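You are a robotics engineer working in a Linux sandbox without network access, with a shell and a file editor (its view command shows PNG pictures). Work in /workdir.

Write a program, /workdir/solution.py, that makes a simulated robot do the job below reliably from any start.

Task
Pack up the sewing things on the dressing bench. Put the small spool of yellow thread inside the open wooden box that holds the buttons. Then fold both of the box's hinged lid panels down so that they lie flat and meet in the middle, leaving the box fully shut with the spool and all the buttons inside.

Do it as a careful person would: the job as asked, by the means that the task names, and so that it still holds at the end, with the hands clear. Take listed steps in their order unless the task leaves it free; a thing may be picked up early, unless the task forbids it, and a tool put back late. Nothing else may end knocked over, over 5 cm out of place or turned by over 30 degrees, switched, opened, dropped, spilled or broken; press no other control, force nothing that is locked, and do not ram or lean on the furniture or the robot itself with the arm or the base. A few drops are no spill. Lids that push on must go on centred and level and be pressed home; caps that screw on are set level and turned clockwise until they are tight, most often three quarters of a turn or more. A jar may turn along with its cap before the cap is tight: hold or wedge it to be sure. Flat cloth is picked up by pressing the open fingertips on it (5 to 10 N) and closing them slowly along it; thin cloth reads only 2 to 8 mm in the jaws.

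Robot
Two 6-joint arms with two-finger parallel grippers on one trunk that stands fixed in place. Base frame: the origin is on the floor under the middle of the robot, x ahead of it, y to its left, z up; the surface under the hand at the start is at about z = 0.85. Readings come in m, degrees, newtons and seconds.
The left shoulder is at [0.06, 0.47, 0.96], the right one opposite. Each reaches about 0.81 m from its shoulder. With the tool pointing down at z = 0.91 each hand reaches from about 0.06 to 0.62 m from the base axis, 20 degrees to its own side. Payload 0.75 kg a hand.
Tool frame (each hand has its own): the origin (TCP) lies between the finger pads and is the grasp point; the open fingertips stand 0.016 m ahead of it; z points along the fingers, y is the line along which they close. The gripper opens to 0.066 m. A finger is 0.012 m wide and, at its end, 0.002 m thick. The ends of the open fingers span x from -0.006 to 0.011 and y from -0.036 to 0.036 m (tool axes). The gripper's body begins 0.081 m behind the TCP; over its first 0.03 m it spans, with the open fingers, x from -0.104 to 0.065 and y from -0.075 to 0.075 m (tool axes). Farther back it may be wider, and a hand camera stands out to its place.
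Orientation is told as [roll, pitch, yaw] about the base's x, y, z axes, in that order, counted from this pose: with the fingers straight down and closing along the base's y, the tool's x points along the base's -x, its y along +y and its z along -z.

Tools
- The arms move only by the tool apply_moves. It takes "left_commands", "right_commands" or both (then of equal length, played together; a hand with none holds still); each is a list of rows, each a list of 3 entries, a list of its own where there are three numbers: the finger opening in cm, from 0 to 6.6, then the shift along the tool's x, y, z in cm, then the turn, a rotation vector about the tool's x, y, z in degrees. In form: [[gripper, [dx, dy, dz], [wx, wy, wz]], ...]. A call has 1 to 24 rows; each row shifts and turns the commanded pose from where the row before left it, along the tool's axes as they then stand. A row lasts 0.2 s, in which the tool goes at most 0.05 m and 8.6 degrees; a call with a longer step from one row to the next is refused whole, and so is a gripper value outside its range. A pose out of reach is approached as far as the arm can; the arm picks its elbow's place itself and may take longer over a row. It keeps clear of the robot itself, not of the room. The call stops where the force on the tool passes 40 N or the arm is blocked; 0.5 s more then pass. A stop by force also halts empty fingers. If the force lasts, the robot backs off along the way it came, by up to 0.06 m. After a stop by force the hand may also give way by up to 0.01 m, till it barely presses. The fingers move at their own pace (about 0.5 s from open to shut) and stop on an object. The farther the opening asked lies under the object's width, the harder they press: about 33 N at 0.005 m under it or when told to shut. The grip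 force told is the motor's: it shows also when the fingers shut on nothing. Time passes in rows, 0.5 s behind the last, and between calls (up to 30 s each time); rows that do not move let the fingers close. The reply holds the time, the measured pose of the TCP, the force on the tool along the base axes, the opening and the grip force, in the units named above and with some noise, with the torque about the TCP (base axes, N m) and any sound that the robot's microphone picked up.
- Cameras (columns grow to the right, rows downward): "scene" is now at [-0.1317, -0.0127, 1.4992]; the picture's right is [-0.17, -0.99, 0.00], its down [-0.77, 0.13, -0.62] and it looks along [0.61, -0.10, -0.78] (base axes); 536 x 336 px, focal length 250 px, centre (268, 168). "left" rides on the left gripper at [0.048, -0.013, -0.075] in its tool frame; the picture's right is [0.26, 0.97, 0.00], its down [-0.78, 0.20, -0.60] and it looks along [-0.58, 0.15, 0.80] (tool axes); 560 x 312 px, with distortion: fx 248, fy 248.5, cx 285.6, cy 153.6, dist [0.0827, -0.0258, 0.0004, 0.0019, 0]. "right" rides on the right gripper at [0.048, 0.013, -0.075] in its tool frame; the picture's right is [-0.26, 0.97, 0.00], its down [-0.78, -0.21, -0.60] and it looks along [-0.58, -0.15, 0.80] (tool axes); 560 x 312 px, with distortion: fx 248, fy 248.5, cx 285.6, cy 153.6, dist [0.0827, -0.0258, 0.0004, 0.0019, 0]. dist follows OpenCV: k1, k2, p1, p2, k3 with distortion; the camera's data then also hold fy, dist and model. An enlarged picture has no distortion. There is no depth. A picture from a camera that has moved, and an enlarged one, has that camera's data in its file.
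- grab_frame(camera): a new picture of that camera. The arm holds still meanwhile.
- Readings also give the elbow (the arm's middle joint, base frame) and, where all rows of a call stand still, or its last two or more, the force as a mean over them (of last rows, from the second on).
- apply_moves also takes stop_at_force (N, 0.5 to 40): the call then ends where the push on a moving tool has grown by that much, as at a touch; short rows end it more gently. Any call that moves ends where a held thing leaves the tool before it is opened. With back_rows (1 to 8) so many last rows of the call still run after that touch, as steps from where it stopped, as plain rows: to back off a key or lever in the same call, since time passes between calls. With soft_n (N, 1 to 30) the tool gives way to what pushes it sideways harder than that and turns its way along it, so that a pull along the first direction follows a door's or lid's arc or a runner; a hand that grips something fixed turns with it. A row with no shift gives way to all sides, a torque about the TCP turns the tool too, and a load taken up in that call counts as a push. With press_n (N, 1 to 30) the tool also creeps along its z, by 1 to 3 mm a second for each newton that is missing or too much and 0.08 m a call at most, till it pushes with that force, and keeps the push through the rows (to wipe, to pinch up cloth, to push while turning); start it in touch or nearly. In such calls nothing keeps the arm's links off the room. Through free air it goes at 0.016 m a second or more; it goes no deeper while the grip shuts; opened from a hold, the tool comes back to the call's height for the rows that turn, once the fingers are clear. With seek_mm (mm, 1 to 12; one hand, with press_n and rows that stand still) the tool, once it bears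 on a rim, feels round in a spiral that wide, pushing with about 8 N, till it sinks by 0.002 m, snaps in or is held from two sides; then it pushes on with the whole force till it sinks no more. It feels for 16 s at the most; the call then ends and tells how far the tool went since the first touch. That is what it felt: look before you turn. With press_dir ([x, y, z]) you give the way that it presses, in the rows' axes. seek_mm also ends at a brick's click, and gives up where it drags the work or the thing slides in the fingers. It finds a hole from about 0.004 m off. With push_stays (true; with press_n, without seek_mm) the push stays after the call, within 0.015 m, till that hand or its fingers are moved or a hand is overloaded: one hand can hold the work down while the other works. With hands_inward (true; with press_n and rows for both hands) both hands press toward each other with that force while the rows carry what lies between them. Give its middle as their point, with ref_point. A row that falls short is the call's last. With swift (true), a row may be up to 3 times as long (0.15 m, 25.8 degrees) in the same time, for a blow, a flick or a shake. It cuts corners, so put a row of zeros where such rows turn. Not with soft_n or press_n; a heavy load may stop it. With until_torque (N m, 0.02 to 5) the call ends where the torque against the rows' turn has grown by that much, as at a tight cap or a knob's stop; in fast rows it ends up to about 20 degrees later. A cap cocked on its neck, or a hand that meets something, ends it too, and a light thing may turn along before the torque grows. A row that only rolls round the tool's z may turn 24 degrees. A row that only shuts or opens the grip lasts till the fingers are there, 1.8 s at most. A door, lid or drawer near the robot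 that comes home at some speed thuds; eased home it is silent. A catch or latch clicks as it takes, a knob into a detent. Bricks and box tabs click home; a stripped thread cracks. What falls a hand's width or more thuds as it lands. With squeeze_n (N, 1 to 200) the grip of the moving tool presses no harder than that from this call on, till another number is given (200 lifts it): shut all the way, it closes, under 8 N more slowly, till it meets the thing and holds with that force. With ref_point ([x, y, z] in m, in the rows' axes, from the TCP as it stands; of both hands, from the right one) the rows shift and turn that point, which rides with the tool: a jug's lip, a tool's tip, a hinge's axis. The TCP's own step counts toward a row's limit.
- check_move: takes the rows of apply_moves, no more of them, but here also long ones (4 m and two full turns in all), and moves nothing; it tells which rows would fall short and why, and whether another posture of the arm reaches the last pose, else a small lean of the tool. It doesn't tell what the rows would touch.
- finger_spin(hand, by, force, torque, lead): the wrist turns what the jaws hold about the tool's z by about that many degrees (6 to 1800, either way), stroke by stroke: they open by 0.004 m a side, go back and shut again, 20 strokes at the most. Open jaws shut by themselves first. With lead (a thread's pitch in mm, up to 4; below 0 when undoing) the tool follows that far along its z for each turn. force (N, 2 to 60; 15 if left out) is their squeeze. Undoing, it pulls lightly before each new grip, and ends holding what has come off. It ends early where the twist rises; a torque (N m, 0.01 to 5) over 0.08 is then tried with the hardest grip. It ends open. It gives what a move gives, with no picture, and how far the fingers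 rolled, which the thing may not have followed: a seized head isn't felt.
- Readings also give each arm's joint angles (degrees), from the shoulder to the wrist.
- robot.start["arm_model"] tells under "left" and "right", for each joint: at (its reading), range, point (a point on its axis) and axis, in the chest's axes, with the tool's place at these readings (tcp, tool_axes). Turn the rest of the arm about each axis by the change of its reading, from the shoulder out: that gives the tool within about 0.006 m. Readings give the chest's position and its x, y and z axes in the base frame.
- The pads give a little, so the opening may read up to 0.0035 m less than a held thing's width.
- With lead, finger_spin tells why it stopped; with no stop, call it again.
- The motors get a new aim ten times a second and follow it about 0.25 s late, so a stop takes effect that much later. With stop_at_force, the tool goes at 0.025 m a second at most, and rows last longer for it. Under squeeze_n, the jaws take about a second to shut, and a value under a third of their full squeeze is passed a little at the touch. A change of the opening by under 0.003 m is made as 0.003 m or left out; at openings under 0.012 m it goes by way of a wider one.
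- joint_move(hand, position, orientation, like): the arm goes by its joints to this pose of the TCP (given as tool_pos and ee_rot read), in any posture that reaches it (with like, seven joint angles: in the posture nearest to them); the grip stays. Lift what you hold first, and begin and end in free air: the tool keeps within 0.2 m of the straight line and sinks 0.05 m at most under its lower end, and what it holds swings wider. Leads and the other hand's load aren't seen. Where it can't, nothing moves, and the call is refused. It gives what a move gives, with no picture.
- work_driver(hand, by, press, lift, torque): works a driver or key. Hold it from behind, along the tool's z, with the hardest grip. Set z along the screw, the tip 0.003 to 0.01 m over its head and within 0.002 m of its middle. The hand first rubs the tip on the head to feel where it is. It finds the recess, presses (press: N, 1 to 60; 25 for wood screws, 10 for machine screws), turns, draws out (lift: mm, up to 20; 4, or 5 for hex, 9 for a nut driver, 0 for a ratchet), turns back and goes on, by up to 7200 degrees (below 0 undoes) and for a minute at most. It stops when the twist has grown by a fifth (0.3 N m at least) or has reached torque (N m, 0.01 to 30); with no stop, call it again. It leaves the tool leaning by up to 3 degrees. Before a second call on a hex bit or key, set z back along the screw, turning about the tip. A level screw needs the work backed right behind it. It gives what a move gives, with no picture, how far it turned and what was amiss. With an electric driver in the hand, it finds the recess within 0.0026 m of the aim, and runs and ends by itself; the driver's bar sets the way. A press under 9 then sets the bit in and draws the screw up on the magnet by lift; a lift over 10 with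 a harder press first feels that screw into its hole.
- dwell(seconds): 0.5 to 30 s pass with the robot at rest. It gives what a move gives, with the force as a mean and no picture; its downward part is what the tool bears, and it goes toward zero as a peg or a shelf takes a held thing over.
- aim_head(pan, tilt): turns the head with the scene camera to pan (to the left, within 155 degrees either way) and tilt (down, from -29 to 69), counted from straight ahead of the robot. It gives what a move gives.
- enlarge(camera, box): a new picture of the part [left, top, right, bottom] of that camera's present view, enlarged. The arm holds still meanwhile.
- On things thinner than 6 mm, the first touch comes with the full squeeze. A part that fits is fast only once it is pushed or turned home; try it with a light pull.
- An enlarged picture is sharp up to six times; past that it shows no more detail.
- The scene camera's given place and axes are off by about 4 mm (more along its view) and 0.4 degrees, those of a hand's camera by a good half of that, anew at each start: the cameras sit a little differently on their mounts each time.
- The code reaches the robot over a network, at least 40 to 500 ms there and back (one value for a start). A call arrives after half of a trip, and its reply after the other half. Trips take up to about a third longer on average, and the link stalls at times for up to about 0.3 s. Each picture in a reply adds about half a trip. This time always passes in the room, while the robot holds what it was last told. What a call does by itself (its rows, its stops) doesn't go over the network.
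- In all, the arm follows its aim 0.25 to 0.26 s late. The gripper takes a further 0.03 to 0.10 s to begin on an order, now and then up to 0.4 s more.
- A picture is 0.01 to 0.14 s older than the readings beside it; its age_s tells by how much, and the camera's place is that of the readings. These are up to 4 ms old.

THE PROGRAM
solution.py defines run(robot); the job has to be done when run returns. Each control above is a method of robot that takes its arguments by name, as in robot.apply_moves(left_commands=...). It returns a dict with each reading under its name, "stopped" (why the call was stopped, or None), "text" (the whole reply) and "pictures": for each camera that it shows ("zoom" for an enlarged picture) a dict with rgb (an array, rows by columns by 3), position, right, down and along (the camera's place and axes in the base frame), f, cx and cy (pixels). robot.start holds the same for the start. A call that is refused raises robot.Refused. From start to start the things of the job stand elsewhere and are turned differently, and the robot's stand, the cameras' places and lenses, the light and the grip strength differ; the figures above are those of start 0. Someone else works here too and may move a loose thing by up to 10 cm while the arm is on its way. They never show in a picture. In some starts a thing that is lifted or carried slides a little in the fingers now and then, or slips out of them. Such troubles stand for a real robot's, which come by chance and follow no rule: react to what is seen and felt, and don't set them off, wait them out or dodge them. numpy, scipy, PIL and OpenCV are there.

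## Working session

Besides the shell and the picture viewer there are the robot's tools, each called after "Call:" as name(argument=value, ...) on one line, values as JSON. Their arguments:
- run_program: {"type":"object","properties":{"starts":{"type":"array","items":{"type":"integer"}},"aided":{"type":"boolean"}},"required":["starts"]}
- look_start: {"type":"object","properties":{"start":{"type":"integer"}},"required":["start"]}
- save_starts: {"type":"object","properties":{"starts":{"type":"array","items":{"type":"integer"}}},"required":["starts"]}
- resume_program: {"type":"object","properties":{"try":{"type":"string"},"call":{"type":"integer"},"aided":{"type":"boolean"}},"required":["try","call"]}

Start 0 reads:
clock: 0.0
left_tool_pos: [0.2815, 0.0721, 1.1317]
left_ee_rot: [0.6, 0.3, -0.1]
left_contact_force: [-0.2, 0.9, 0.1]
left_ft_torque: [-0.01, -0.04, 0.04]
left_grip_width: 0.066
left_gripper_force: 0.2
left_joint angles: [60.9, 26.5, 0.0, 37.9, 0.0, 116.3, 60.7]
left_elbow: [0.1511, 0.3057, 1.2022]
right_tool_pos: [0.2813, -0.2158, 1.1654]
right_ee_rot: [-0.4, 0.3, -0.1]
right_contact_force: [0.3, 0.5, 0.1]
right_ft_torque: [0.03, -0.02, -0.01]
right_grip_width: 0.066
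right_gripper_force: 0.0
right_joint angles: [49.0, -0.3, 0.0, 69.8, 0.0, 111.0, 49.0]
right_elbow: [0.098, -0.4259, 1.26]
chest position: [-0.0001, -0.0, 0.96]
chest axes: [[1.0, -0.0004, 0.0], [0.0004, 1.0, 0.0], [0.0, 0.0, 1.0]]
head pan, tilt: [-9.6, 51.5]
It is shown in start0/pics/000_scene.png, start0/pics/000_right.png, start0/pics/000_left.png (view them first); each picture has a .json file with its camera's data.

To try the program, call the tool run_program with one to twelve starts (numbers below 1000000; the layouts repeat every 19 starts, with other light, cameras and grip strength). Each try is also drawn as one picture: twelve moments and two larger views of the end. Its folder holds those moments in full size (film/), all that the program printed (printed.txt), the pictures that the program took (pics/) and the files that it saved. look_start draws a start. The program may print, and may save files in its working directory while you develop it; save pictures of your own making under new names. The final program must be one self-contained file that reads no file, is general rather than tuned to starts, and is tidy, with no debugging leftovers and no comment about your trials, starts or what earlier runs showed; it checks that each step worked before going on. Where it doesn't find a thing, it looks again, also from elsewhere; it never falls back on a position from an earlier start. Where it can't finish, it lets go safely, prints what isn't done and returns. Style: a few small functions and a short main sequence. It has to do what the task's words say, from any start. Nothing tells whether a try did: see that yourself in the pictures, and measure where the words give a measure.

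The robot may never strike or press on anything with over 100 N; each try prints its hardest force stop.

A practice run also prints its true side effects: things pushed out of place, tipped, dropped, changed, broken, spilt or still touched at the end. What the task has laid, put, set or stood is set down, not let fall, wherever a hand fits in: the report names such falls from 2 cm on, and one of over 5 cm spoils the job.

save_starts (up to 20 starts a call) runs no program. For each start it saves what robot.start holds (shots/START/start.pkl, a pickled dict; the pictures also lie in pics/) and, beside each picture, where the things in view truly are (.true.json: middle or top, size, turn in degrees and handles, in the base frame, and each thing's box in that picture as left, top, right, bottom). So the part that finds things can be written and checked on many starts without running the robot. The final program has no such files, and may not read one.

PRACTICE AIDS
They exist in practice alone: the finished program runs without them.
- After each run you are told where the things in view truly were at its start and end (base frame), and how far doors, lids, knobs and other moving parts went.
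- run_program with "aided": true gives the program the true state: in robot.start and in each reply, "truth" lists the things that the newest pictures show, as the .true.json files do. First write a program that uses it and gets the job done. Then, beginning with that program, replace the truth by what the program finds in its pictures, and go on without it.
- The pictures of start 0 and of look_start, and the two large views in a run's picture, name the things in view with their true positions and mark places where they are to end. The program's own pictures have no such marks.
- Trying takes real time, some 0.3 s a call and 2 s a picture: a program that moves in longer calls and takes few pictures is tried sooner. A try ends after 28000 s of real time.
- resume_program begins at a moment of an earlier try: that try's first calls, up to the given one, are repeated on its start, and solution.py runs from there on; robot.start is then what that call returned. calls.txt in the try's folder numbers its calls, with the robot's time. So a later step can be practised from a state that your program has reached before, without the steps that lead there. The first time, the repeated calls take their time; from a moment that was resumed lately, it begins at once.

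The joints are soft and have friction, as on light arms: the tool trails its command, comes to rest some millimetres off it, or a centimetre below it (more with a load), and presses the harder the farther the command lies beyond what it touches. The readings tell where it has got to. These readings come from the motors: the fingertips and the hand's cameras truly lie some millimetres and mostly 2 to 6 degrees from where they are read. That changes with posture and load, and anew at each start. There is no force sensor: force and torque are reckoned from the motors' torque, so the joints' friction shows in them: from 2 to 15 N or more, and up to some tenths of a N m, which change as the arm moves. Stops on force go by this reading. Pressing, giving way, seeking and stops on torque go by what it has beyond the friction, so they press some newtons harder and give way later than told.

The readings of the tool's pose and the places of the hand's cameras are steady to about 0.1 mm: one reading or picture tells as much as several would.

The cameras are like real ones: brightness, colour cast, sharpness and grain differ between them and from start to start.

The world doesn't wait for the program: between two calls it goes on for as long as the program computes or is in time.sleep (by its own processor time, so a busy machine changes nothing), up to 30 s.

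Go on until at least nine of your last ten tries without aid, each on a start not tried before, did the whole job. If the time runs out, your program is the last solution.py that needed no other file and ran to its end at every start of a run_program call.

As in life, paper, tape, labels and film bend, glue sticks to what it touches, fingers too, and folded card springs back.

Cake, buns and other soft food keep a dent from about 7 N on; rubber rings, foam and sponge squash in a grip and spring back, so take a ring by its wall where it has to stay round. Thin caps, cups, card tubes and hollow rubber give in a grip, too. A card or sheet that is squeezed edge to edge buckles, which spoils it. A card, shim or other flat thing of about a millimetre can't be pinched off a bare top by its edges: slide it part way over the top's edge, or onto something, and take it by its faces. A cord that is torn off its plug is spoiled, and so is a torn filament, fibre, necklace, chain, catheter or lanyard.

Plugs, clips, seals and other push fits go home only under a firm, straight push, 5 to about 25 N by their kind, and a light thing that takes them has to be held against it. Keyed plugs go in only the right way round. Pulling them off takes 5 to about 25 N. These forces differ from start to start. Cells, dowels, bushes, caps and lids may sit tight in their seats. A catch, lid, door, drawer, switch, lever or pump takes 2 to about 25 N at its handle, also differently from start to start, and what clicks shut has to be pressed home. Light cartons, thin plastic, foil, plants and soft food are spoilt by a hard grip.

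```bash
cd /workdir; ls -laR . | head -50; cat start0/pics/*.json; nproc; python3 -V
```

```text
.:
total 16
drwxr-xr-x  4 agent agent 4096 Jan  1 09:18 .
drwxr-xr-x 22 root  root  4096 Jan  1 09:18 ..
drwxr-xr-x  2 agent agent 4096 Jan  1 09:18 pics
drwxr-xr-x  3 agent agent 4096 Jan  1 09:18 start0

./pics:
total 8
drwxr-xr-x 2 agent agent 4096 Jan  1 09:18 .
drwxr-xr-x 4 agent agent 4096 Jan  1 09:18 ..

./start0:
total 12
drwxr-xr-x 3 agent agent 4096 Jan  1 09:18 .
drwxr-xr-x 4 agent agent 4096 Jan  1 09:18 ..
drwxr-xr-x 2 agent agent 4096 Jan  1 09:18 pics

./start0/pics:
total 776
drwxr-xr-x 2 agent agent   4096 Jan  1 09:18 .
drwxr-xr-x 3 agent agent   4096 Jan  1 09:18 ..
-rw-r--r-- 1 agent agent    276 Jan  1  1970 000_left.json
-rw-r--r-- 1 agent agent 240600 Jan  1  1970 000_left.png
-rw-r--r-- 1 agent agent    275 Jan  1  1970 000_right.json
-rw-r--r-- 1 agent agent 254831 Jan  1  1970 000_right.png
-rw-r--r-- 1 agent agent    201 Jan  1  1970 000_scene.json
-rw-r--r-- 1 agent agent 273821 Jan  1  1970 000_scene.png
{"position": [0.2341, 0.0586, 1.2068], "right": [-0.2532, 0.9673, 0.0123], "down": [0.7799, 0.1967, 0.5942], "along": [0.5724, 0.1601, -0.8042], "f": 248.0, "cx": 285.6, "cy": 153.6, "fy": 248.5, "dist": [0.0827, -0.0258, 0.0004, 0.0019, 0], "model": "radial", "age_s": 0.041}{"position": [0.2341, -0.2025, 1.2408], "right": [0.2591, 0.9659, -0.0082], "down": [0.7789, -0.2039, 0.593], "along": [0.571, -0.16, -0.8052], "f": 248.0, "cx": 285.6, "cy": 153.6, "fy": 248.5, "dist": [0.0827, -0.0258, 0.0004, 0.0019, 0], "model": "radial", "age_s": 0.037}{"position": [-0.1317, -0.0127, 1.4992], "right": [-0.1677, -0.9858, 0.0], "down": [-0.7712, 0.1312, -0.6229], "along": [0.6141, -0.1045, -0.7823], "f": 250.0, "cx": 268.0, "cy": 168.0, "age_s": 0.043}2
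Python 3.13.15
```

View /workdir/start0/pics/000_scene.png

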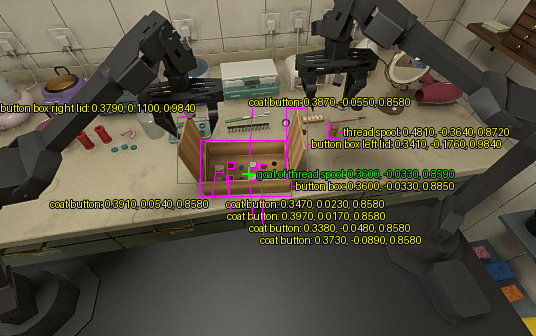

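View /workdir/start0/pics/000_right.png

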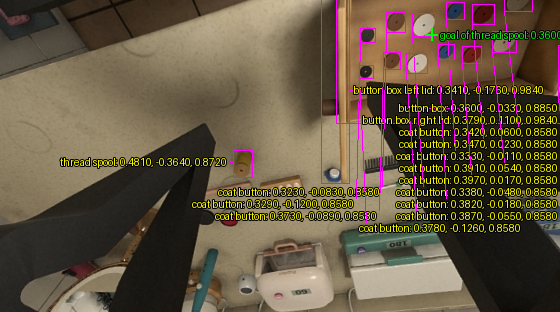

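View /workdir/start0/pics/000_left.png

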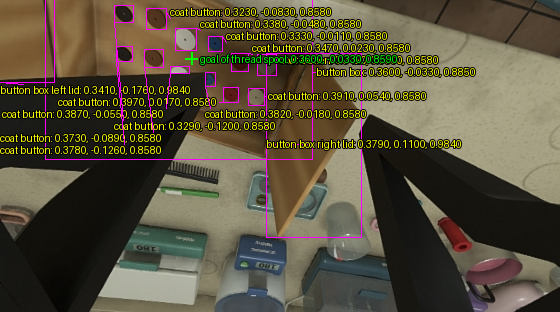

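Call:
save_starts(starts=[0,1,2,3,4,5,6,7,8,9,10,11,12,13,14,15,16,17,18])

```text
shots/0: start.pkl, pics/000_scene.true.json, pics/000_right.true.json, pics/000_left.true.json
shots/1: start.pkl, pics/000_scene.true.json, pics/000_right.true.json, pics/000_left.true.json
shots/2: start.pkl, pics/000_scene.true.json, pics/000_right.true.json, pics/000_left.true.json
shots/3: start.pkl, pics/000_scene.true.json, pics/000_right.true.json, pics/000_left.true.json
shots/4: start.pkl, pics/000_scene.true.json, pics/000_right.true.json, pics/000_left.true.json
shots/5: start.pkl, pics/000_scene.true.json, pics/000_right.true.json, pics/000_left.true.json
shots/6: start.pkl, pics/000_scene.true.json, pics/000_right.true.json, pics/000_left.true.json
shots/7: start.pkl, pics/000_scene.true.json, pics/000_right.true.json, pics/000_left.true.json
shots/8: start.pkl, pics/000_scene.true.json, pics/000_right.true.json, pics/000_left.true.json
shots/9: start.pkl, pics/000_scene.true.json, pics/000_right.true.json, pics/000_left.true.json
shots/10: start.pkl, pics/000_scene.true.json, pics/000_right.true.json, pics/000_left.true.json
shots/11: start.pkl, pics/000_scene.true.json, pics/000_right.true.json, pics/000_left.true.json
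shots/12: start.pkl, pics/000_scene.true.json, pics/000_right.true.json, pics/000_left.true.json
shots/13: start.pkl, pics/000_scene.true.json, pics/000_right.true.json, pics/000_left.true.json
shots/14: start.pkl, pics/000_scene.true.json, pics/000_right.true.json, pics/000_left.true.json
shots/15: start.pkl, pics/000_scene.true.json, pics/000_right.true.json, pics/000_left.true.json
shots/16: start.pkl, pics/000_scene.true.json, pics/000_right.true.json, pics/000_left.true.json
shots/17: start.pkl, pics/000_scene.true.json, pics/000_right.true.json, pics/000_left.true.json
shots/18: start.pkl, pics/000_scene.true.json, pics/000_right.true.json, pics/000_left.true.json
```

Call:
look_start(start=1)

```text
clock: 0.0
left_tool_pos: [0.306, 0.1793, 1.1331]
left_ee_rot: [0.4, 0.3, -0.1]
left_contact_force: [-0.5, 0.4, -0.5]
left_ft_torque: [0.06, 0.0, 0.01]
left_grip_width: 0.0659
left_gripper_force: 0.1
left_joint angles: [49.7, 6.6, 0.0, 67.6, 0.0, 106.3, 49.6]
left_elbow: [0.1209, 0.3979, 1.251]
right_tool_pos: [0.2717, -0.1021, 1.1324]
right_ee_rot: [-0.5, 0.3, 0.0]
right_contact_force: [0.6, 0.7, -0.3]
right_ft_torque: [-0.04, 0.01, 0.02]
right_grip_width: 0.0659
right_gripper_force: 0.0
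right_joint angles: [60.1, 17.1, 0.0, 52.9, 0.0, 110.6, 60.1]
right_elbow: [0.1319, -0.3439, 1.229]
chest position: [0.0, 0.0002, 0.9599]
chest axes: [[1.0, -0.0004, 0.0], [0.0004, 1.0, 0.0], [0.0, 0.0, 1.0]]
head pan, tilt: [12.0, 50.6]
pictures: runs/002_start1/pics/000_scene.png, runs/002_start1/pics/000_right.png, runs/002_start1/pics/000_left.png
```

```bash
cd /workdir; ls shots/0 shots/0/pics; cat shots/0/pics/000_scene.true.json; python3 -c "
import pickle
s=pickle.load(open('shots/0/start.pkl','rb'))
for k,v in s.items():
    if k=='pictures':
        for c,p in v.items(): print(c,{a:(b.shape if a=='rgb' else b) for a,b in p.items()})
    else: print(k,repr(v))
"
```

```text
shots/0:
pics
start.pkl

shots/0/pics:
000_left.json
000_left.png
000_left.true.json
000_right.json
000_right.png
000_right.true.json
000_scene.json
000_scene.png
000_scene.true.json
{"time_s": 0.0, "things": [{"name": "thread spool", "centre": [0.481, -0.364, 0.872], "size": [0.03, 0.029, 0.044], "yaw": 120.0, "tilt": 0, "foot_top_z": [0.85, 0.894], "box": [328, 123, 339, 138]}, {"name": "button box", "centre": [0.36, -0.033, 0.885], "size": [0.26, 0.16, 0.07], "yaw": 83.0, "tilt": 0, "foot_top_z": [0.85, 0.92], "box": [200, 140, 291, 196]}, {"name": "button box left lid", "centre": [0.341, -0.176, 0.984], "handles": [[0.339, -0.196, 1.026]], "moves": "turns", "axis": [0.99, -0.13, 0.0], "pivot": [0.343, -0.162, 0.92], "now": 100.0, "shut_open": [0.0, 100.0], "box": [286, 108, 307, 179]}, {"name": "button box right lid", "centre": [0.379, 0.11, 0.984], "handles": [[0.381, 0.13, 1.026]], "moves": "turns", "axis": [-0.99, 0.13, 0.0], "pivot": [0.377, 0.096, 0.92], "now": 100.0, "shut_open": [0.0, 100.0], "box": [177, 117, 205, 183]}, {"name": "coat button", "centre": [0.342, 0.06, 0.858], "size":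 [0.026, 0.025, 0.004], "yaw": -97.0, "tilt": 0, "foot_top_z": [0.856, 0.859]}, {"name": "coat button", "centre": [0.347, 0.023, 0.858], "size": [0.022, 0.021, 0.004], "yaw": -97.0, "tilt": 0, "foot_top_z": [0.856, 0.859], "box": [226, 175, 233, 180]}, {"name": "coat button", "centre": [0.333, -0.011, 0.858], "size": [0.018, 0.017, 0.004], "yaw": -97.0, "tilt": 0, "foot_top_z": [0.856, 0.859]}, {"name": "coat button", "centre": [0.391, 0.054, 0.858], "size": [0.026, 0.025, 0.004], "yaw": -97.0, "tilt": 0, "foot_top_z": [0.856, 0.859], "box": [215, 165, 223, 172]}, {"name": "coat button", "centre": [0.397, 0.017, 0.858], "size": [0.022, 0.021, 0.004], "yaw": -97.0, "tilt": 0, "foot_top_z": [0.856, 0.859], "box": [227, 162, 234, 168]}, {"name": "coat button", "centre": [0.338, -0.048, 0.858], "size": [0.026, 0.025, 0.004], "yaw": -97.0, "tilt": 0, "foot_top_z": [0.856, 0.859], "box": [249, 173, 257, 180]}, {"name": "coat button", "centre": [0.382, -0.018, 0.858], "size": [0.018, 0.017, 0.004], "yaw": -97.0, "tilt": 0, "foot_top_z": [0.856, 0.859]}, {"name": "coat button", "centre": [0.323, -0.083, 0.858], "size": [0.022, 0.021, 0.004], "yaw": -97.0, "tilt": 0, "foot_top_z": [0.856, 0.859]}, {"name": "coat button", "centre": [0.387, -0.055, 0.858], "size": [0.026, 0.025, 0.004], "yaw": -97.0, "tilt": 0, "foot_top_z": [0.856, 0.859], "box": [249, 161, 256, 168]}, {"name": "coat button", "centre": [0.329, -0.12, 0.858], "size": [0.018, 0.017, 0.004], "yaw": -97.0, "tilt": 0, "foot_top_z": [0.856, 0.859]}, {"name": "coat button", "centre": [0.373, -0.089, 0.858], "size": [0.022, 0.021, 0.004], "yaw": -97.0, "tilt": 0, "foot_top_z": [0.856, 0.859], "box": [260, 164, 267, 169]}, {"name": "coat button", "centre": [0.378, -0.126, 0.858], "size": [0.018, 0.017, 0.004], "yaw": -97.0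, "tilt": 0, "foot_top_z": [0.856, 0.859]}]}stopped None
text 'clock: 0.0\nleft_tool_pos: [0.2815, 0.0721, 1.1317]\nleft_ee_rot: [0.6, 0.3, -0.1]\nleft_contact_force: [-0.2, 0.9, 0.1]\nleft_ft_torque: [-0.01, -0.04, 0.04]\nleft_grip_width: 0.066\nleft_gripper_force: 0.2\nleft_joint angles: [60.9, 26.5, 0.0, 37.9, 0.0, 116.3, 60.7]\nleft_elbow: [0.1511, 0.3057, 1.2022]\nright_tool_pos: [0.2813, -0.2158, 1.1654]\nright_ee_rot: [-0.4, 0.3, -0.1]\nright_contact_force: [0.3, 0.5, 0.1]\nright_ft_torque: [0.03, -0.02, -0.01]\nright_grip_width: 0.066\nright_gripper_force: 0.0\nright_joint angles: [49.0, -0.3, 0.0, 69.8, 0.0, 111.0, 49.0]\nright_elbow: [0.098, -0.4259, 1.26]\nchest position: [-0.0001, -0.0, 0.96]\nchest axes: [[1.0, -0.0004, 0.0], [0.0004, 1.0, 0.0], [0.0, 0.0, 1.0]]\nhead pan, tilt: [-9.6, 51.5]'
clock 0.0
left_tool_pos [0.2815, 0.0721, 1.1317]
left_ee_rot [0.6, 0.3, -0.1]
left_contact_force [-0.2, 0.9, 0.1]
left_ft_torque [-0.01, -0.04, 0.04]
left_grip_width 0.066
left_gripper_force 0.2
left_joint angles [60.9, 26.5, 0.0, 37.9, 0.0, 116.3, 60.7]
left_elbow [0.1511, 0.3057, 1.2022]
right_tool_pos [0.2813, -0.2158, 1.1654]
right_ee_rot [-0.4, 0.3, -0.1]
right_contact_force [0.3, 0.5, 0.1]
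right_ft_torque [0.03, -0.02, -0.01]
right_grip_width 0.066
right_gripper_force 0.0
right_joint angles [49.0, -0.3, 0.0, 69.8, 0.0, 111.0, 49.0]
right_elbow [0.098, -0.4259, 1.26]
chest position [-0.0001, -0.0, 0.96]
chest axes [[1.0, -0.0004, 0.0], [0.0004, 1.0, 0.0], [0.0, 0.0, 1.0]]
head pan, tilt [-9.6, 51.5]
scene {'position': array([-0.1317, -0.0127,  1.4992]), 'right': array([-0.1677, -0.9858,  0.    ]), 'down': array([-0.7712,  0.1312, -0.6229]), 'along': array([ 0.6141, -0.1045, -0.7823]), 'f': 250.0, 'cx': 268.0, 'cy': 168.0, 'age_s': 0.043, 'rgb': (336, 536, 3)}
right {'position': array([ 0.2341, -0.2025,  1.2408]), 'right': array([ 0.2591,  0.9659, -0.0082]), 'down': array([ 0.7789, -0.2039,  0.593 ]), 'along': array([ 0.571 , -0.16  , -0.8052]), 'f': 248.0, 'cx': 285.6, 'cy': 153.6, 'fy': 248.5, 'dist': array([ 0.0827, -0.0258,  0.0004,  0.0019,  0.    ]), 'model': 'radial', 'age_s': 0.037, 'rgb': (312, 560, 3)}
left {'position': array([0.2341, 0.0586, 1.2068]), 'right': array([-0.2532,  0.9673,  0.0123]), 'down': array([0.7799, 0.1967, 0.5942]), 'along': array([ 0.5724,  0.1601, -0.8042]), 'f': 248.0, 'cx': 285.6, 'cy': 153.6, 'fy': 248.5, 'dist': array([ 0.0827, -0.0258,  0.0004,  0.0019,  0.    ]), 'model': 'radial', 'age_s': 0.041, 'rgb': (312, 560, 3)}
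arm_model {'left': {'at': [60.87, 26.5, 0.0, 37.92, 0.02, 116.32, 60.74], 'range': [[-175.0, 175.0], [-104.0, 70.0], [0.0, 0.0], [2.0, 178.0], [-175.0, 175.0], [-105.0, 126.0], [-175.0, 175.0]], 'point': [[0.06, 0.47, -0.0481], [0.06, 0.47, 0.0], [0.06, 0.47, 0.0], [0.1511, 0.3065, 0.2419], [0.2389, 0.1489, 0.3282], [0.2828, 0.0701, 0.3714], [0.2822, 0.0713, 0.2667]], 'axis': [[0.0, 0.0, -1.0], [0.8735, 0.4868, 0.0], [0.0, 0.0, 0.0], [0.8735, 0.4868, 0.0], [-0.4391, 0.7879, -0.4318], [0.8736, 0.4867, -0.0003], [0.0066, -0.0112, 0.9999]], 'slides': [False, False, False, False, False, False, False], 'tcp': [0.2816, 0.0724, 0.1717], 'tool_axes': [[-1.0, 0.0017, 0.0058], [0.0017, 0.9999, 0.0111], [-0.0058, 0.0112, -0.9999]]}, 'right': {'at': [48.97, -0.28, 0.0, 69.84, 0.04, 110.98, 49.04], 'range': [[-175.0, 175.0], [-104.0, 70.0], [0.0, 0.0], [2.0, 178.0], [-175.0, 175.0], [-105.0, 126.0], [-175.0, 175.0]], 'point': [[0.06, -0.47, -0.048], [0.06, -0.47, 0.0], [0.06, -0.47, 0.0], [0.0981, -0.4262, 0.3003], [0.2211, -0.2848, 0.3701], [0.2827, -0.2141, 0.4051], [0.282, -0.2148, 0.3003]], 'axis': [[0.0, 0.0, 1.0], [-0.7543, 0.6565, 0.0], [0.0, 0.0, 0.0], [-0.7543, 0.6565, 0.0], [0.6152, 0.7068, 0.3492], [-0.7545, 0.6563, 0.0007], [-0.0067, -0.0067, -1.0]], 'slides': [False, False, False, False, False, False, False], 'tcp': [0.2814, -0.2155, 0.2053], 'tool_axes': [[-1.0, 0.0019, 0.0059], [0.0019, 1.0, -0.0067], [-0.0059, -0.0067, -1.0]]}}
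```

View /workdir/runs/002_start1/pics/000_scene.png

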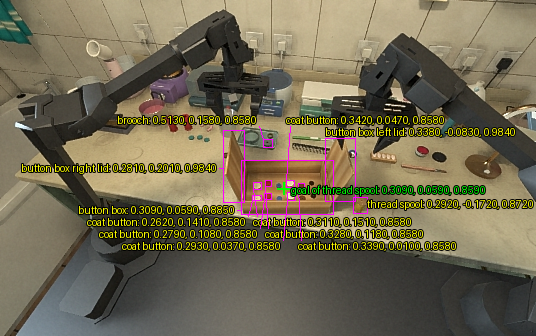

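```bash
cd /workdir; cat > tab.py <<'E'
import json,pickle,numpy as np
for s in range(19):
    T={}
    for c in ['scene','left','right']:
        for t in json.load(open(f'shots/{s}/pics/000_{c}.true.json'))['things']:
            T.setdefault(t['name'],t)
    st=pickle.load(open(f'shots/{s}/start.pkl','rb'))
    b=T['button box'];sp=T.get('thread spool')
    a=np.radians(b['yaw']);u=np.array([np.cos(a),np.sin(a)]);v=np.array([-u[1],u[0]])
    d=np.array(sp['centre'][:2])-b['centre'][:2] if sp else np.zeros(2)
    print(s,'box',b['centre'],b['size'],b['yaw'],'spool',sp and (sp['centre'],sp['size'],sp['tilt']),'rel',np.round([d@u,d@v],3),[ (T[k]['now']) for k in T if 'lid' in k],[k for k in T if k not in('button box','thread spool','coat button') and 'lid' not in k], st['head pan, tilt'], st['left_tool_pos'],st['right_tool_pos'],np.round(st['pictures']['scene']['position'],3),st['pictures']['scene']['f'],st['pictures']['left']['f'], st['chest position'])
E
python3 tab.py
python3 -c "
from PIL import Image
for k in range(0,19,4):
    W=Image.new('RGB',(536*2*2//1,336*2*2//1))
    for i,s in enumerate(range(k,min(k+4,19))):
        W.paste(Image.open(f'shots/{s}/pics/000_scene.png').resize((1072,672),Image.BICUBIC),((i%2)*1072,(i//2)*672))
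    W.save(f'pics/m{k}.png')
"
```

```text
0 box [0.36, -0.033, 0.885] [0.26, 0.16, 0.07] 83.0 spool ([0.481, -0.364, 0.872], [0.03, 0.029, 0.044], 0) rel [-0.314 -0.16 ] [100.0, 100.0] [] [-9.6, 51.5] [0.2815, 0.0721, 1.1317] [0.2813, -0.2158, 1.1654] [-0.132 -0.013  1.499] 250.0 248.0 [-0.0001, -0.0, 0.96]
1 box [0.309, 0.059, 0.885] [0.26, 0.16, 0.07] 101.0 spool ([0.292, -0.172, 0.872], [0.03, 0.029, 0.044], 0) rel [-0.224  0.061] [100.0, 100.0] ['brooch'] [12.0, 50.6] [0.306, 0.1793, 1.1331] [0.2717, -0.1021, 1.1324] [-0.132  0.016  1.5  ] 240.7 248.0 [0.0, 0.0002, 0.9599]
2 box [0.376, -0.059, 0.885] [0.26, 0.16, 0.07] 95.0 spool ([0.256, -0.277, 0.872], [0.03, 0.029, 0.044], 0) rel [-0.207  0.139] [100.0, 100.0] [] [1.3, 47.4] [0.2857, 0.0524, 1.1317] [0.2812, -0.2159, 1.1333] [-0.127  0.002  1.505] 268.7 248.0 [-0.0, -0.0, 0.96]
3 box [0.411, 0.175, 0.885] [0.26, 0.16, 0.07] 162.0 spool ([0.409, -0.287, 0.872], [0.03, 0.029, 0.044], 0) rel [-0.141  0.44 ] [100.0, 100.0] [] [-2.3, 41.4] [0.2888, 0.2051, 1.1332] [0.286, -0.0509, 1.1308] [-0.122 -0.003  1.513] 262.2 248.0 [-0.0001, 0.0, 0.96]
4 box [0.304, -0.098, 0.885] [0.26, 0.16, 0.07] 98.0 spool ([0.303, -0.313, 0.872], [0.03, 0.029, 0.044], 0) rel [-0.213  0.031] [100.0, 100.0] ['small heated roller', 'cleaning tablet'] [-14.0, 46.4] [0.3009, 0.4704, 1.1725] [0.2694, -0.3203, 1.1755] [-0.128 -0.02   1.506] 259.3 248.0 [0.0, 0.0002, 0.96]
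5 box [0.3, 0.006, 0.885] [0.26, 0.16, 0.07] -42.0 spool ([0.369, -0.445, 0.872], [0.03, 0.029, 0.044], 0) rel [ 0.353 -0.289] [100.0, 100.0] ['brooch'] [-8.7, 53.6] [0.2844, 0.0604, 1.1315] [0.2568, -0.1343, 1.1331] [-0.134 -0.011  1.496] 264.0 248.0 [0.0001, 0.0001, 0.9599]
6 box [0.385, -0.081, 0.885] [0.26, 0.16, 0.07] 93.0 spool ([0.342, -0.251, 0.872], [0.03, 0.029, 0.044], 0) rel [-0.168  0.052] [100.0, 100.0] [] [-7.4, 36.8] [0.2999, 0.4706, 1.158] [0.288, -0.2072, 1.1331] [-0.12  -0.011  1.52 ] 212.5 248.0 [-0.0, -0.0001, 0.96]
7 box [0.348, 0.006, 0.885] [0.26, 0.16, 0.07] 68.0 spool ([0.417, -0.288, 0.872], [0.03, 0.029, 0.044], 0) rel [-0.247 -0.174] [100.0, 100.0] [] [-6.0, 48.3] [0.271, 0.1039, 1.132] [0.3042, -0.1818, 1.1332] [-0.128 -0.008  1.504] 275.8 248.0 [-0.0001, -0.0003, 0.9601]
8 box [0.334, 0.05, 0.885] [0.26, 0.16, 0.07] -114.0 spool ([0.297, -0.17, 0.872], [0.03, 0.029, 0.044], 0) rel [0.216 0.056] [100.0, 100.0] [] [18.2, 45.2] [0.2628, 0.124, 1.1322] [0.2676, -0.112, 1.1329] [-0.129  0.026  1.508] 263.5 248.0 [-0.0001, -0.0001, 0.9598]
9 box [0.317, -0.011, 0.885] [0.26, 0.16, 0.07] 115.0 spool ([0.376, -0.425, 0.872], [0.03, 0.029, 0.044], 0) rel [-0.4    0.121] [100.0, 100.0] ['small heated roller', 'cleaning tablet', 'rose wax pot'] [-10.3, 52.6] [0.397, 0.4704, 1.1269] [0.2969, -0.1936, 1.1329] [-0.133 -0.014  1.498] 223.4 248.0 [0.0001, -0.0, 0.9601]
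10 box [0.342, -0.115, 0.885] [0.26, 0.16, 0.07] 69.0 spool ([0.366, -0.348, 0.872], [0.03, 0.029, 0.044], 0) rel [-0.209 -0.106] [100.0, 100.0] ['gel brush', 'press-on nail', 'small heated roller', 'press-on nail stand', 'cleaning tablet'] [-5.9, 45.6] [0.3004, 0.4698, 1.1586] [0.2969, -0.3699, 1.134] [-0.126 -0.008  1.507] 269.9 248.0 [0.0002, 0.0001, 0.96]
11 box [0.324, 0.09, 0.885] [0.26, 0.16, 0.07] 173.0 spool ([0.457, -0.327, 0.872], [0.03, 0.029, 0.044], 0) rel [-0.183  0.398] [100.0, 100.0] ['brooch', 'bangle', 'soother', 'trinket dish'] [9.8, 44.6] [0.2923, 0.2008, 1.1328] [0.2769, -0.0874, 1.1316] [-0.126  0.014  1.509] 219.6 248.0 [-0.0, 0.0001, 0.96]
12 box [0.363, -0.096, 0.885] [0.26, 0.16, 0.07] 85.0 spool ([0.335, -0.392, 0.872], [0.03, 0.029, 0.044], 0) rel [-0.297  0.002] [100.0, 100.0] ['press-on nail', 'soother', 'press-on nail stand'] [-19.4, 46.7] [0.3006, 0.4704, 1.158] [0.3161, -0.2739, 1.1336] [-0.131 -0.027  1.506] 276.3 248.0 [-0.0001, 0.0, 0.9599]
13 box [0.326, -0.086, 0.885] [0.26, 0.16, 0.07] -83.0 spool ([0.334, -0.36, 0.872], [0.03, 0.029, 0.044], 0) rel [ 0.273 -0.025] [100.0, 100.0] ['press-on nail', 'press-on nail stand', 'soother', 'gel brush'] [-7.1, 49.9] [0.3006, 0.4703, 1.1577] [0.3425, -0.2943, 1.1332] [-0.13  -0.01   1.501] 232.6 248.0 [-0.0, -0.0002, 0.96]
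14 box [0.36, 0.192, 0.885] [0.26, 0.16, 0.07] -147.0 spool ([0.39, -0.257, 0.872], [0.03, 0.029, 0.044], 0) rel [0.219 0.393] [100.0, 100.0] ['make-up mirror glass', 'cleaning tablet', 'soaking beaker', 'bangle'] [2.0, 50.8] [0.3506, 0.3963, 1.134] [0.3006, -0.47, 1.1582] [-0.13   0.003  1.5  ] 260.5 248.0 [0.0002, 0.0001, 0.96]
15 box [0.344, 0.099, 0.885] [0.26, 0.16, 0.07] 4.0 spool ([0.444, -0.14, 0.872], [0.03, 0.029, 0.044], 0) rel [ 0.083 -0.245] [100.0, 100.0] ['soother', 'bangle'] [11.1, 41.6] [0.2963, 0.1942, 1.1333] [0.2816, -0.0709, 1.1314] [-0.124  0.016  1.513] 216.2 248.0 [0.0001, -0.0002, 0.9602]Traceback (most recent call last):
  File "/workdir/tab.py", line 11, in <module>
    print(s,'box',b['centre'],b['size'],b['yaw'],'spool',sp and (sp['centre'],sp['size'],sp['tilt']),'rel',np.round([d@u,d@v],3),[ (T[k]['now']) for k in T if 'lid' in k],[k for k in T if k not in('button box','thread spool','coat button') and 'lid' not in k], st['head pan, tilt'], st['left_tool_pos'],st['right_tool_pos'],np.round(st['pictures']['scene']['position'],3),st['pictures']['scene']['f'],st['pictures']['left']['f'], st['chest position'])
                                                                                                                                    ~~~~^^^^^^^
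KeyError: 'now'
```

View /workdir/pics/m0.png

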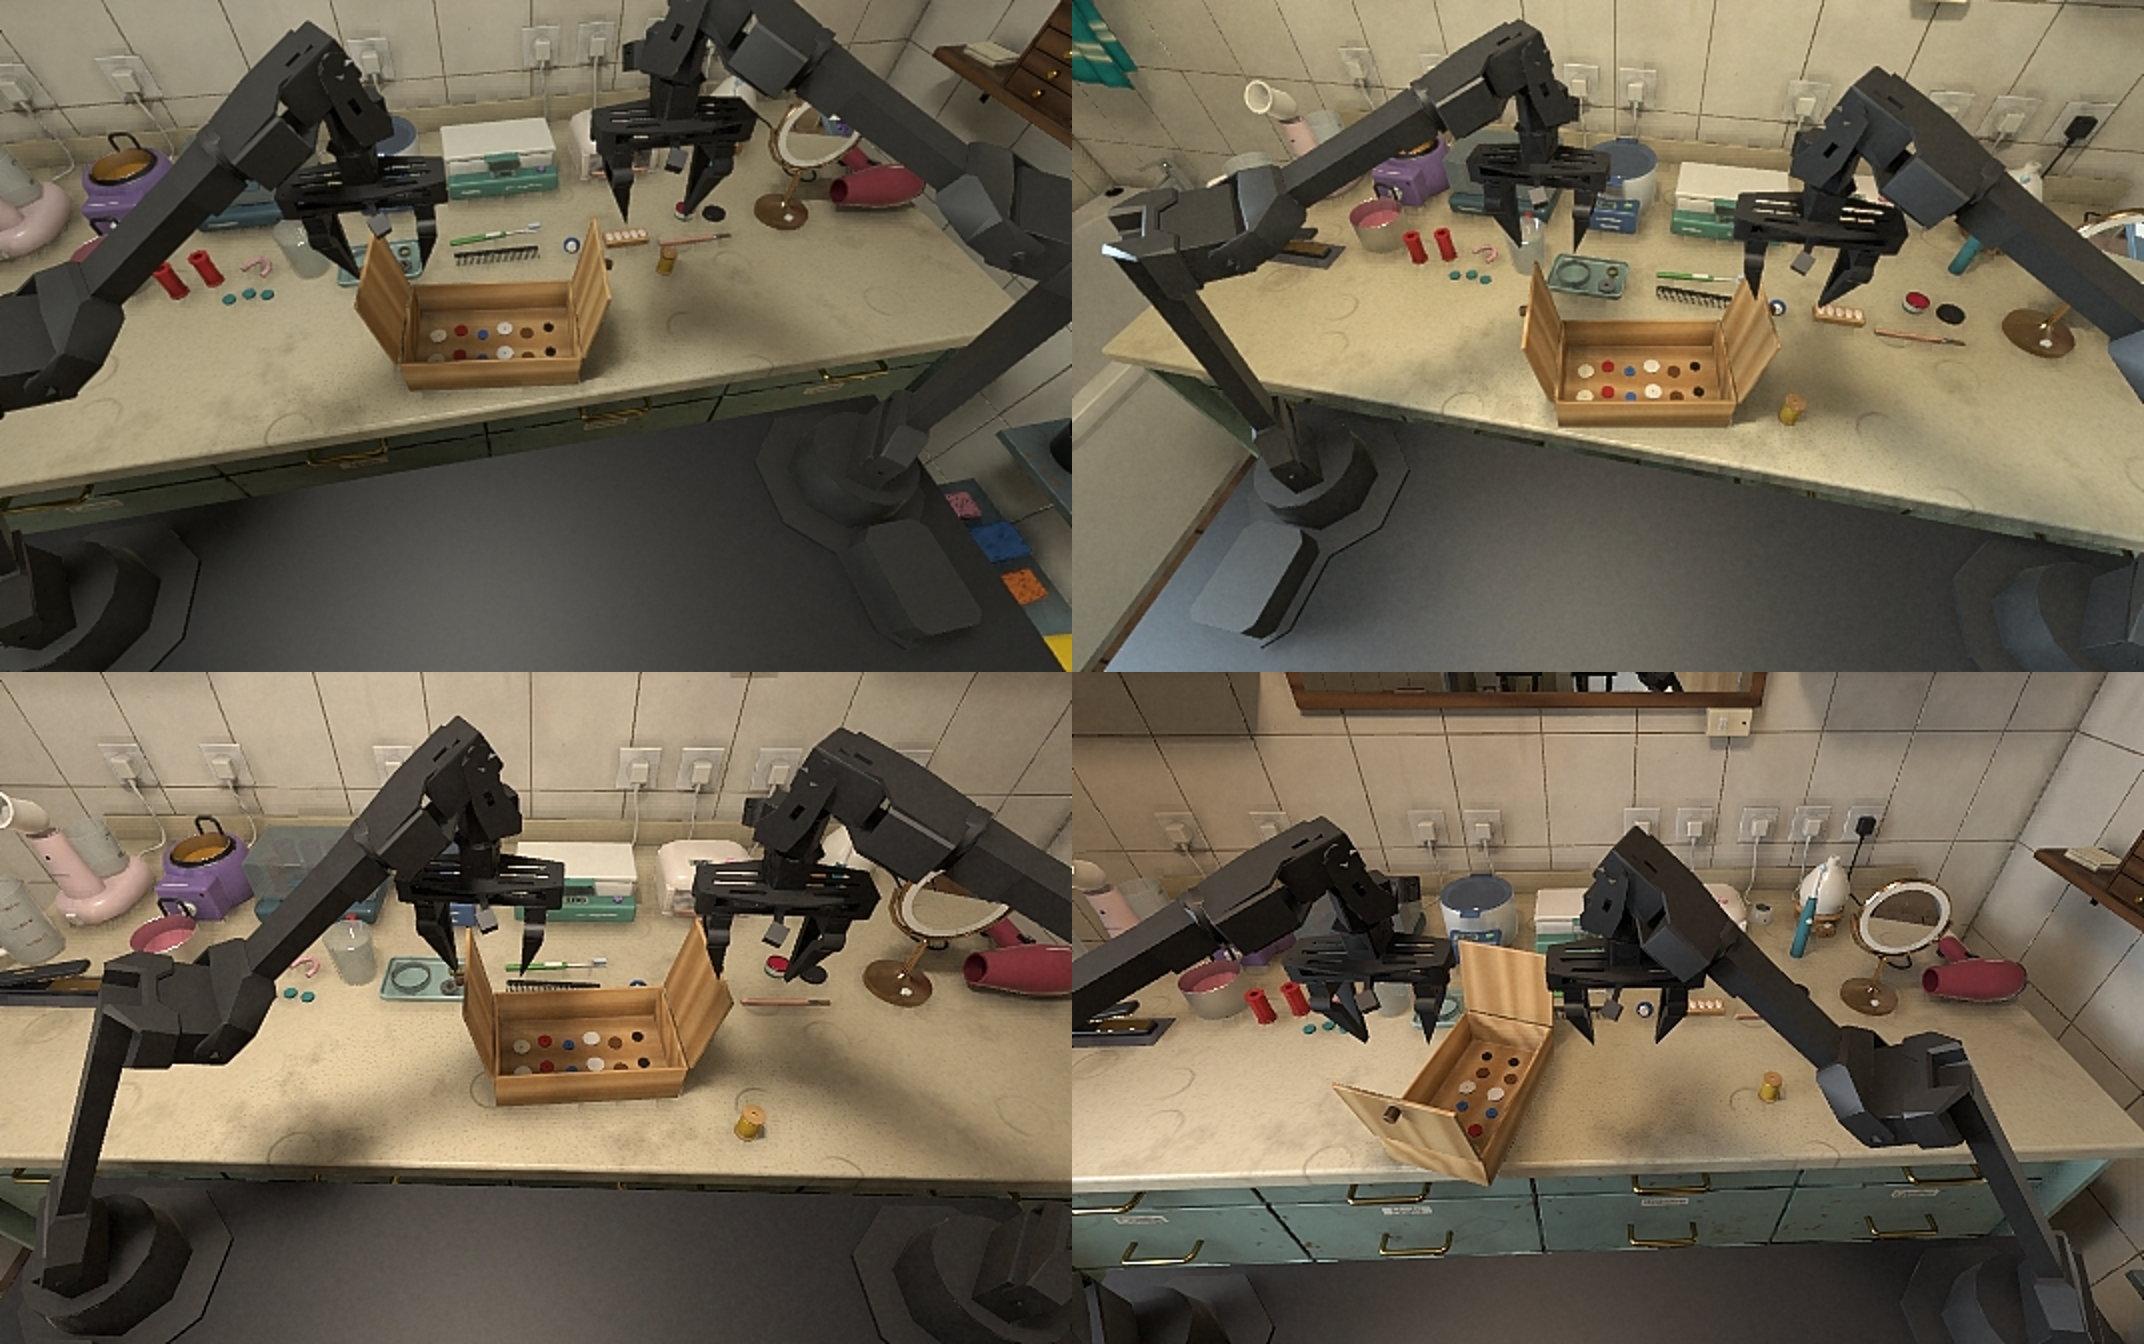

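```bash
cd /workdir; sed -i "s/if 'lid' in k\]/if 'box' in k and 'lid' in k]/" tab.py; python3 tab.py | tail -3; python3 -c "
import json
for s in (3,5,11,14,15):
  for t in json.load(open(f'shots/{s}/pics/000_scene.true.json'))['things']:
    if 'box' in t['name']: print(s,t)
"
```

```text
16 box [0.335, -0.111, 0.885] [0.26, 0.16, 0.07] -81.0 spool ([0.3, -0.347, 0.872], [0.03, 0.029, 0.044], 0) rel [ 0.228 -0.071] [100.0, 100.0] ['gel brush', 'make-up mirror glass', 'press-on nail', 'press-on nail stand', 'nail gel pot', 'small heated roller', 'toothbrush head', 'soother', 'cleaning tablet', 'electric toothbrush button'] [-24.9, 53.7] [0.3007, 0.47, 1.1579] [0.3811, -0.4598, 1.1331] [-0.14  -0.031  1.496] 256.5 248.0 [-0.0001, -0.0002, 0.9601]
17 box [0.298, 0.039, 0.885] [0.26, 0.16, 0.07] 102.0 spool ([0.362, -0.276, 0.872], [0.03, 0.029, 0.044], 0) rel [-0.321  0.003] [100.0, 100.0] [] [-7.3, 56.8] [0.2724, 0.0999, 1.1318] [0.2667, -0.115, 1.1331] [-0.137 -0.009  1.492] 218.9 248.0 [-0.0, 0.0, 0.9599]
18 box [0.353, -0.039, 0.885] [0.26, 0.16, 0.07] 26.0 spool ([0.352, -0.362, 0.872], [0.03, 0.029, 0.044], 0) rel [-0.142 -0.29 ] [100.0, 100.0] ['soother', 'small heated roller'] [-16.0, 57.4] [0.3007, 0.4703, 1.1581] [0.2912, -0.2015, 1.1328] [-0.14  -0.019  1.492] 219.8 248.0 [-0.0, -0.0, 0.9601]
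3 {'name': 'button box', 'centre': [0.411, 0.175, 0.885], 'size': [0.26, 0.16, 0.07], 'yaw': 162.0, 'tilt': 0, 'foot_top_z': [0.85, 0.92], 'box': [154, 169, 241, 257]}
3 {'name': 'button box left lid', 'centre': [0.549, 0.13, 0.984], 'handles': [[0.567, 0.124, 1.026]], 'moves': 'turns', 'axis': [0.31, 0.95, 0.0], 'pivot': [0.535, 0.135, 0.92], 'now': 100.0, 'shut_open': [0.0, 100.0], 'box': [193, 134, 241, 177]}
3 {'name': 'button box right lid', 'centre': [0.274, 0.22, 0.984], 'handles': [[0.255, 0.226, 1.026]], 'moves': 'turns', 'axis': [-0.31, -0.95, 0.0], 'pivot': [0.287, 0.215, 0.92], 'now': 100.0, 'shut_open': [0.0, 100.0], 'box': [130, 205, 205, 245]}
5 {'name': 'button box', 'centre': [0.3, 0.006, 0.885], 'size': [0.26, 0.16, 0.07], 'yaw': -42.0, 'tilt': 0, 'foot_top_z': [0.85, 0.92], 'box': [187, 129, 288, 231]}
5 {'name': 'button box left lid', 'centre': [0.193, 0.103, 0.984], 'handles': [[0.179, 0.117, 1.026]], 'moves': 'turns', 'axis': [-0.67, -0.74, 0.0], 'pivot': [0.204, 0.094, 0.92], 'now': 100.0, 'shut_open': [0.0, 100.0], 'box': [159, 165, 231, 221]}
5 {'name': 'button box right lid', 'centre': [0.407, -0.091, 0.984], 'handles': [[0.421, -0.105, 1.026]], 'moves': 'turns', 'axis': [0.67, 0.74, 0.0], 'pivot': [0.396, -0.082, 0.92], 'now': 100.0, 'shut_open': [0.0, 100.0], 'box': [244, 90, 297, 150]}
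11 {'name': 'button box', 'centre': [0.324, 0.09, 0.885], 'size': [0.26, 0.16, 0.07], 'yaw': 173.0, 'tilt': 0, 'foot_top_z': [0.85, 0.92], 'box': [234, 167, 301, 249]}
11 {'name': 'button box left lid', 'centre': [0.468, 0.073, 0.984], 'handles': [[0.487, 0.071, 1.026]], 'moves': 'turns', 'axis': [0.12, 0.99, 0.0], 'pivot': [0.453, 0.075, 0.92], 'now': 100.0, 'shut_open': [0.0, 100.0], 'box': [260, 136, 306, 175]}
11 {'name': 'button box right lid', 'centre': [0.18, 0.107, 0.984], 'handles': [[0.161, 0.109, 1.026]], 'moves': 'turns', 'axis': [-0.12, -0.99, 0.0], 'pivot': [0.195, 0.105, 0.92], 'now': 100.0, 'shut_open': [0.0, 100.0], 'box': [223, 206, 285, 240]}
14 {'name': 'button box', 'centre': [0.36, 0.192, 0.885], 'size': [0.26, 0.16, 0.07], 'yaw': -147.0, 'tilt': 0, 'foot_top_z': [0.85, 0.92], 'box': [167, 127, 253, 220]}
14 {'name': 'button box left lid', 'centre': [0.482, 0.27, 0.984], 'handles': [[0.499, 0.28, 1.026]], 'moves': 'turns', 'axis': [-0.54, 0.84, 0.0], 'pivot': [0.47, 0.262, 0.92], 'now': 100.0, 'shut_open': [0.0, 100.0], 'box': [150, 90, 214, 144]}
14 {'name': 'button box right lid', 'centre': [0.238, 0.114, 0.984], 'handles': [[0.221, 0.104, 1.026]], 'moves': 'turns', 'axis': [0.54, -0.84, 0.0], 'pivot': [0.25, 0.122, 0.92], 'now': 100.0, 'shut_open': [0.0, 100.0], 'box': [189, 157, 256, 209]}
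15 {'name': 'button box', 'centre': [0.344, 0.099, 0.885], 'size': [0.26, 0.16, 0.07], 'yaw': 4.0, 'tilt': 0, 'foot_top_z': [0.85, 0.92], 'box': [240, 177, 295, 252]}
15 {'name': 'button box left lid', 'centre': [0.2, 0.09, 0.984], 'handles': [[0.18, 0.088, 1.026]], 'moves': 'turns', 'axis': [0.06, -1.0, 0.0], 'pivot': [0.214, 0.091, 0.92], 'now': 100.0, 'shut_open': [0.0, 100.0], 'box': [233, 217, 295, 243]}
15 {'name': 'button box right lid', 'centre': [0.488, 0.108, 0.984], 'handles': [[0.508, 0.11, 1.026]], 'moves': 'turns', 'axis': [-0.06, 1.0, 0.0], 'pivot': [0.474, 0.107, 0.92], 'now': 100.0, 'shut_open': [0.0, 100.0], 'box': [254, 147, 298, 180]}
```

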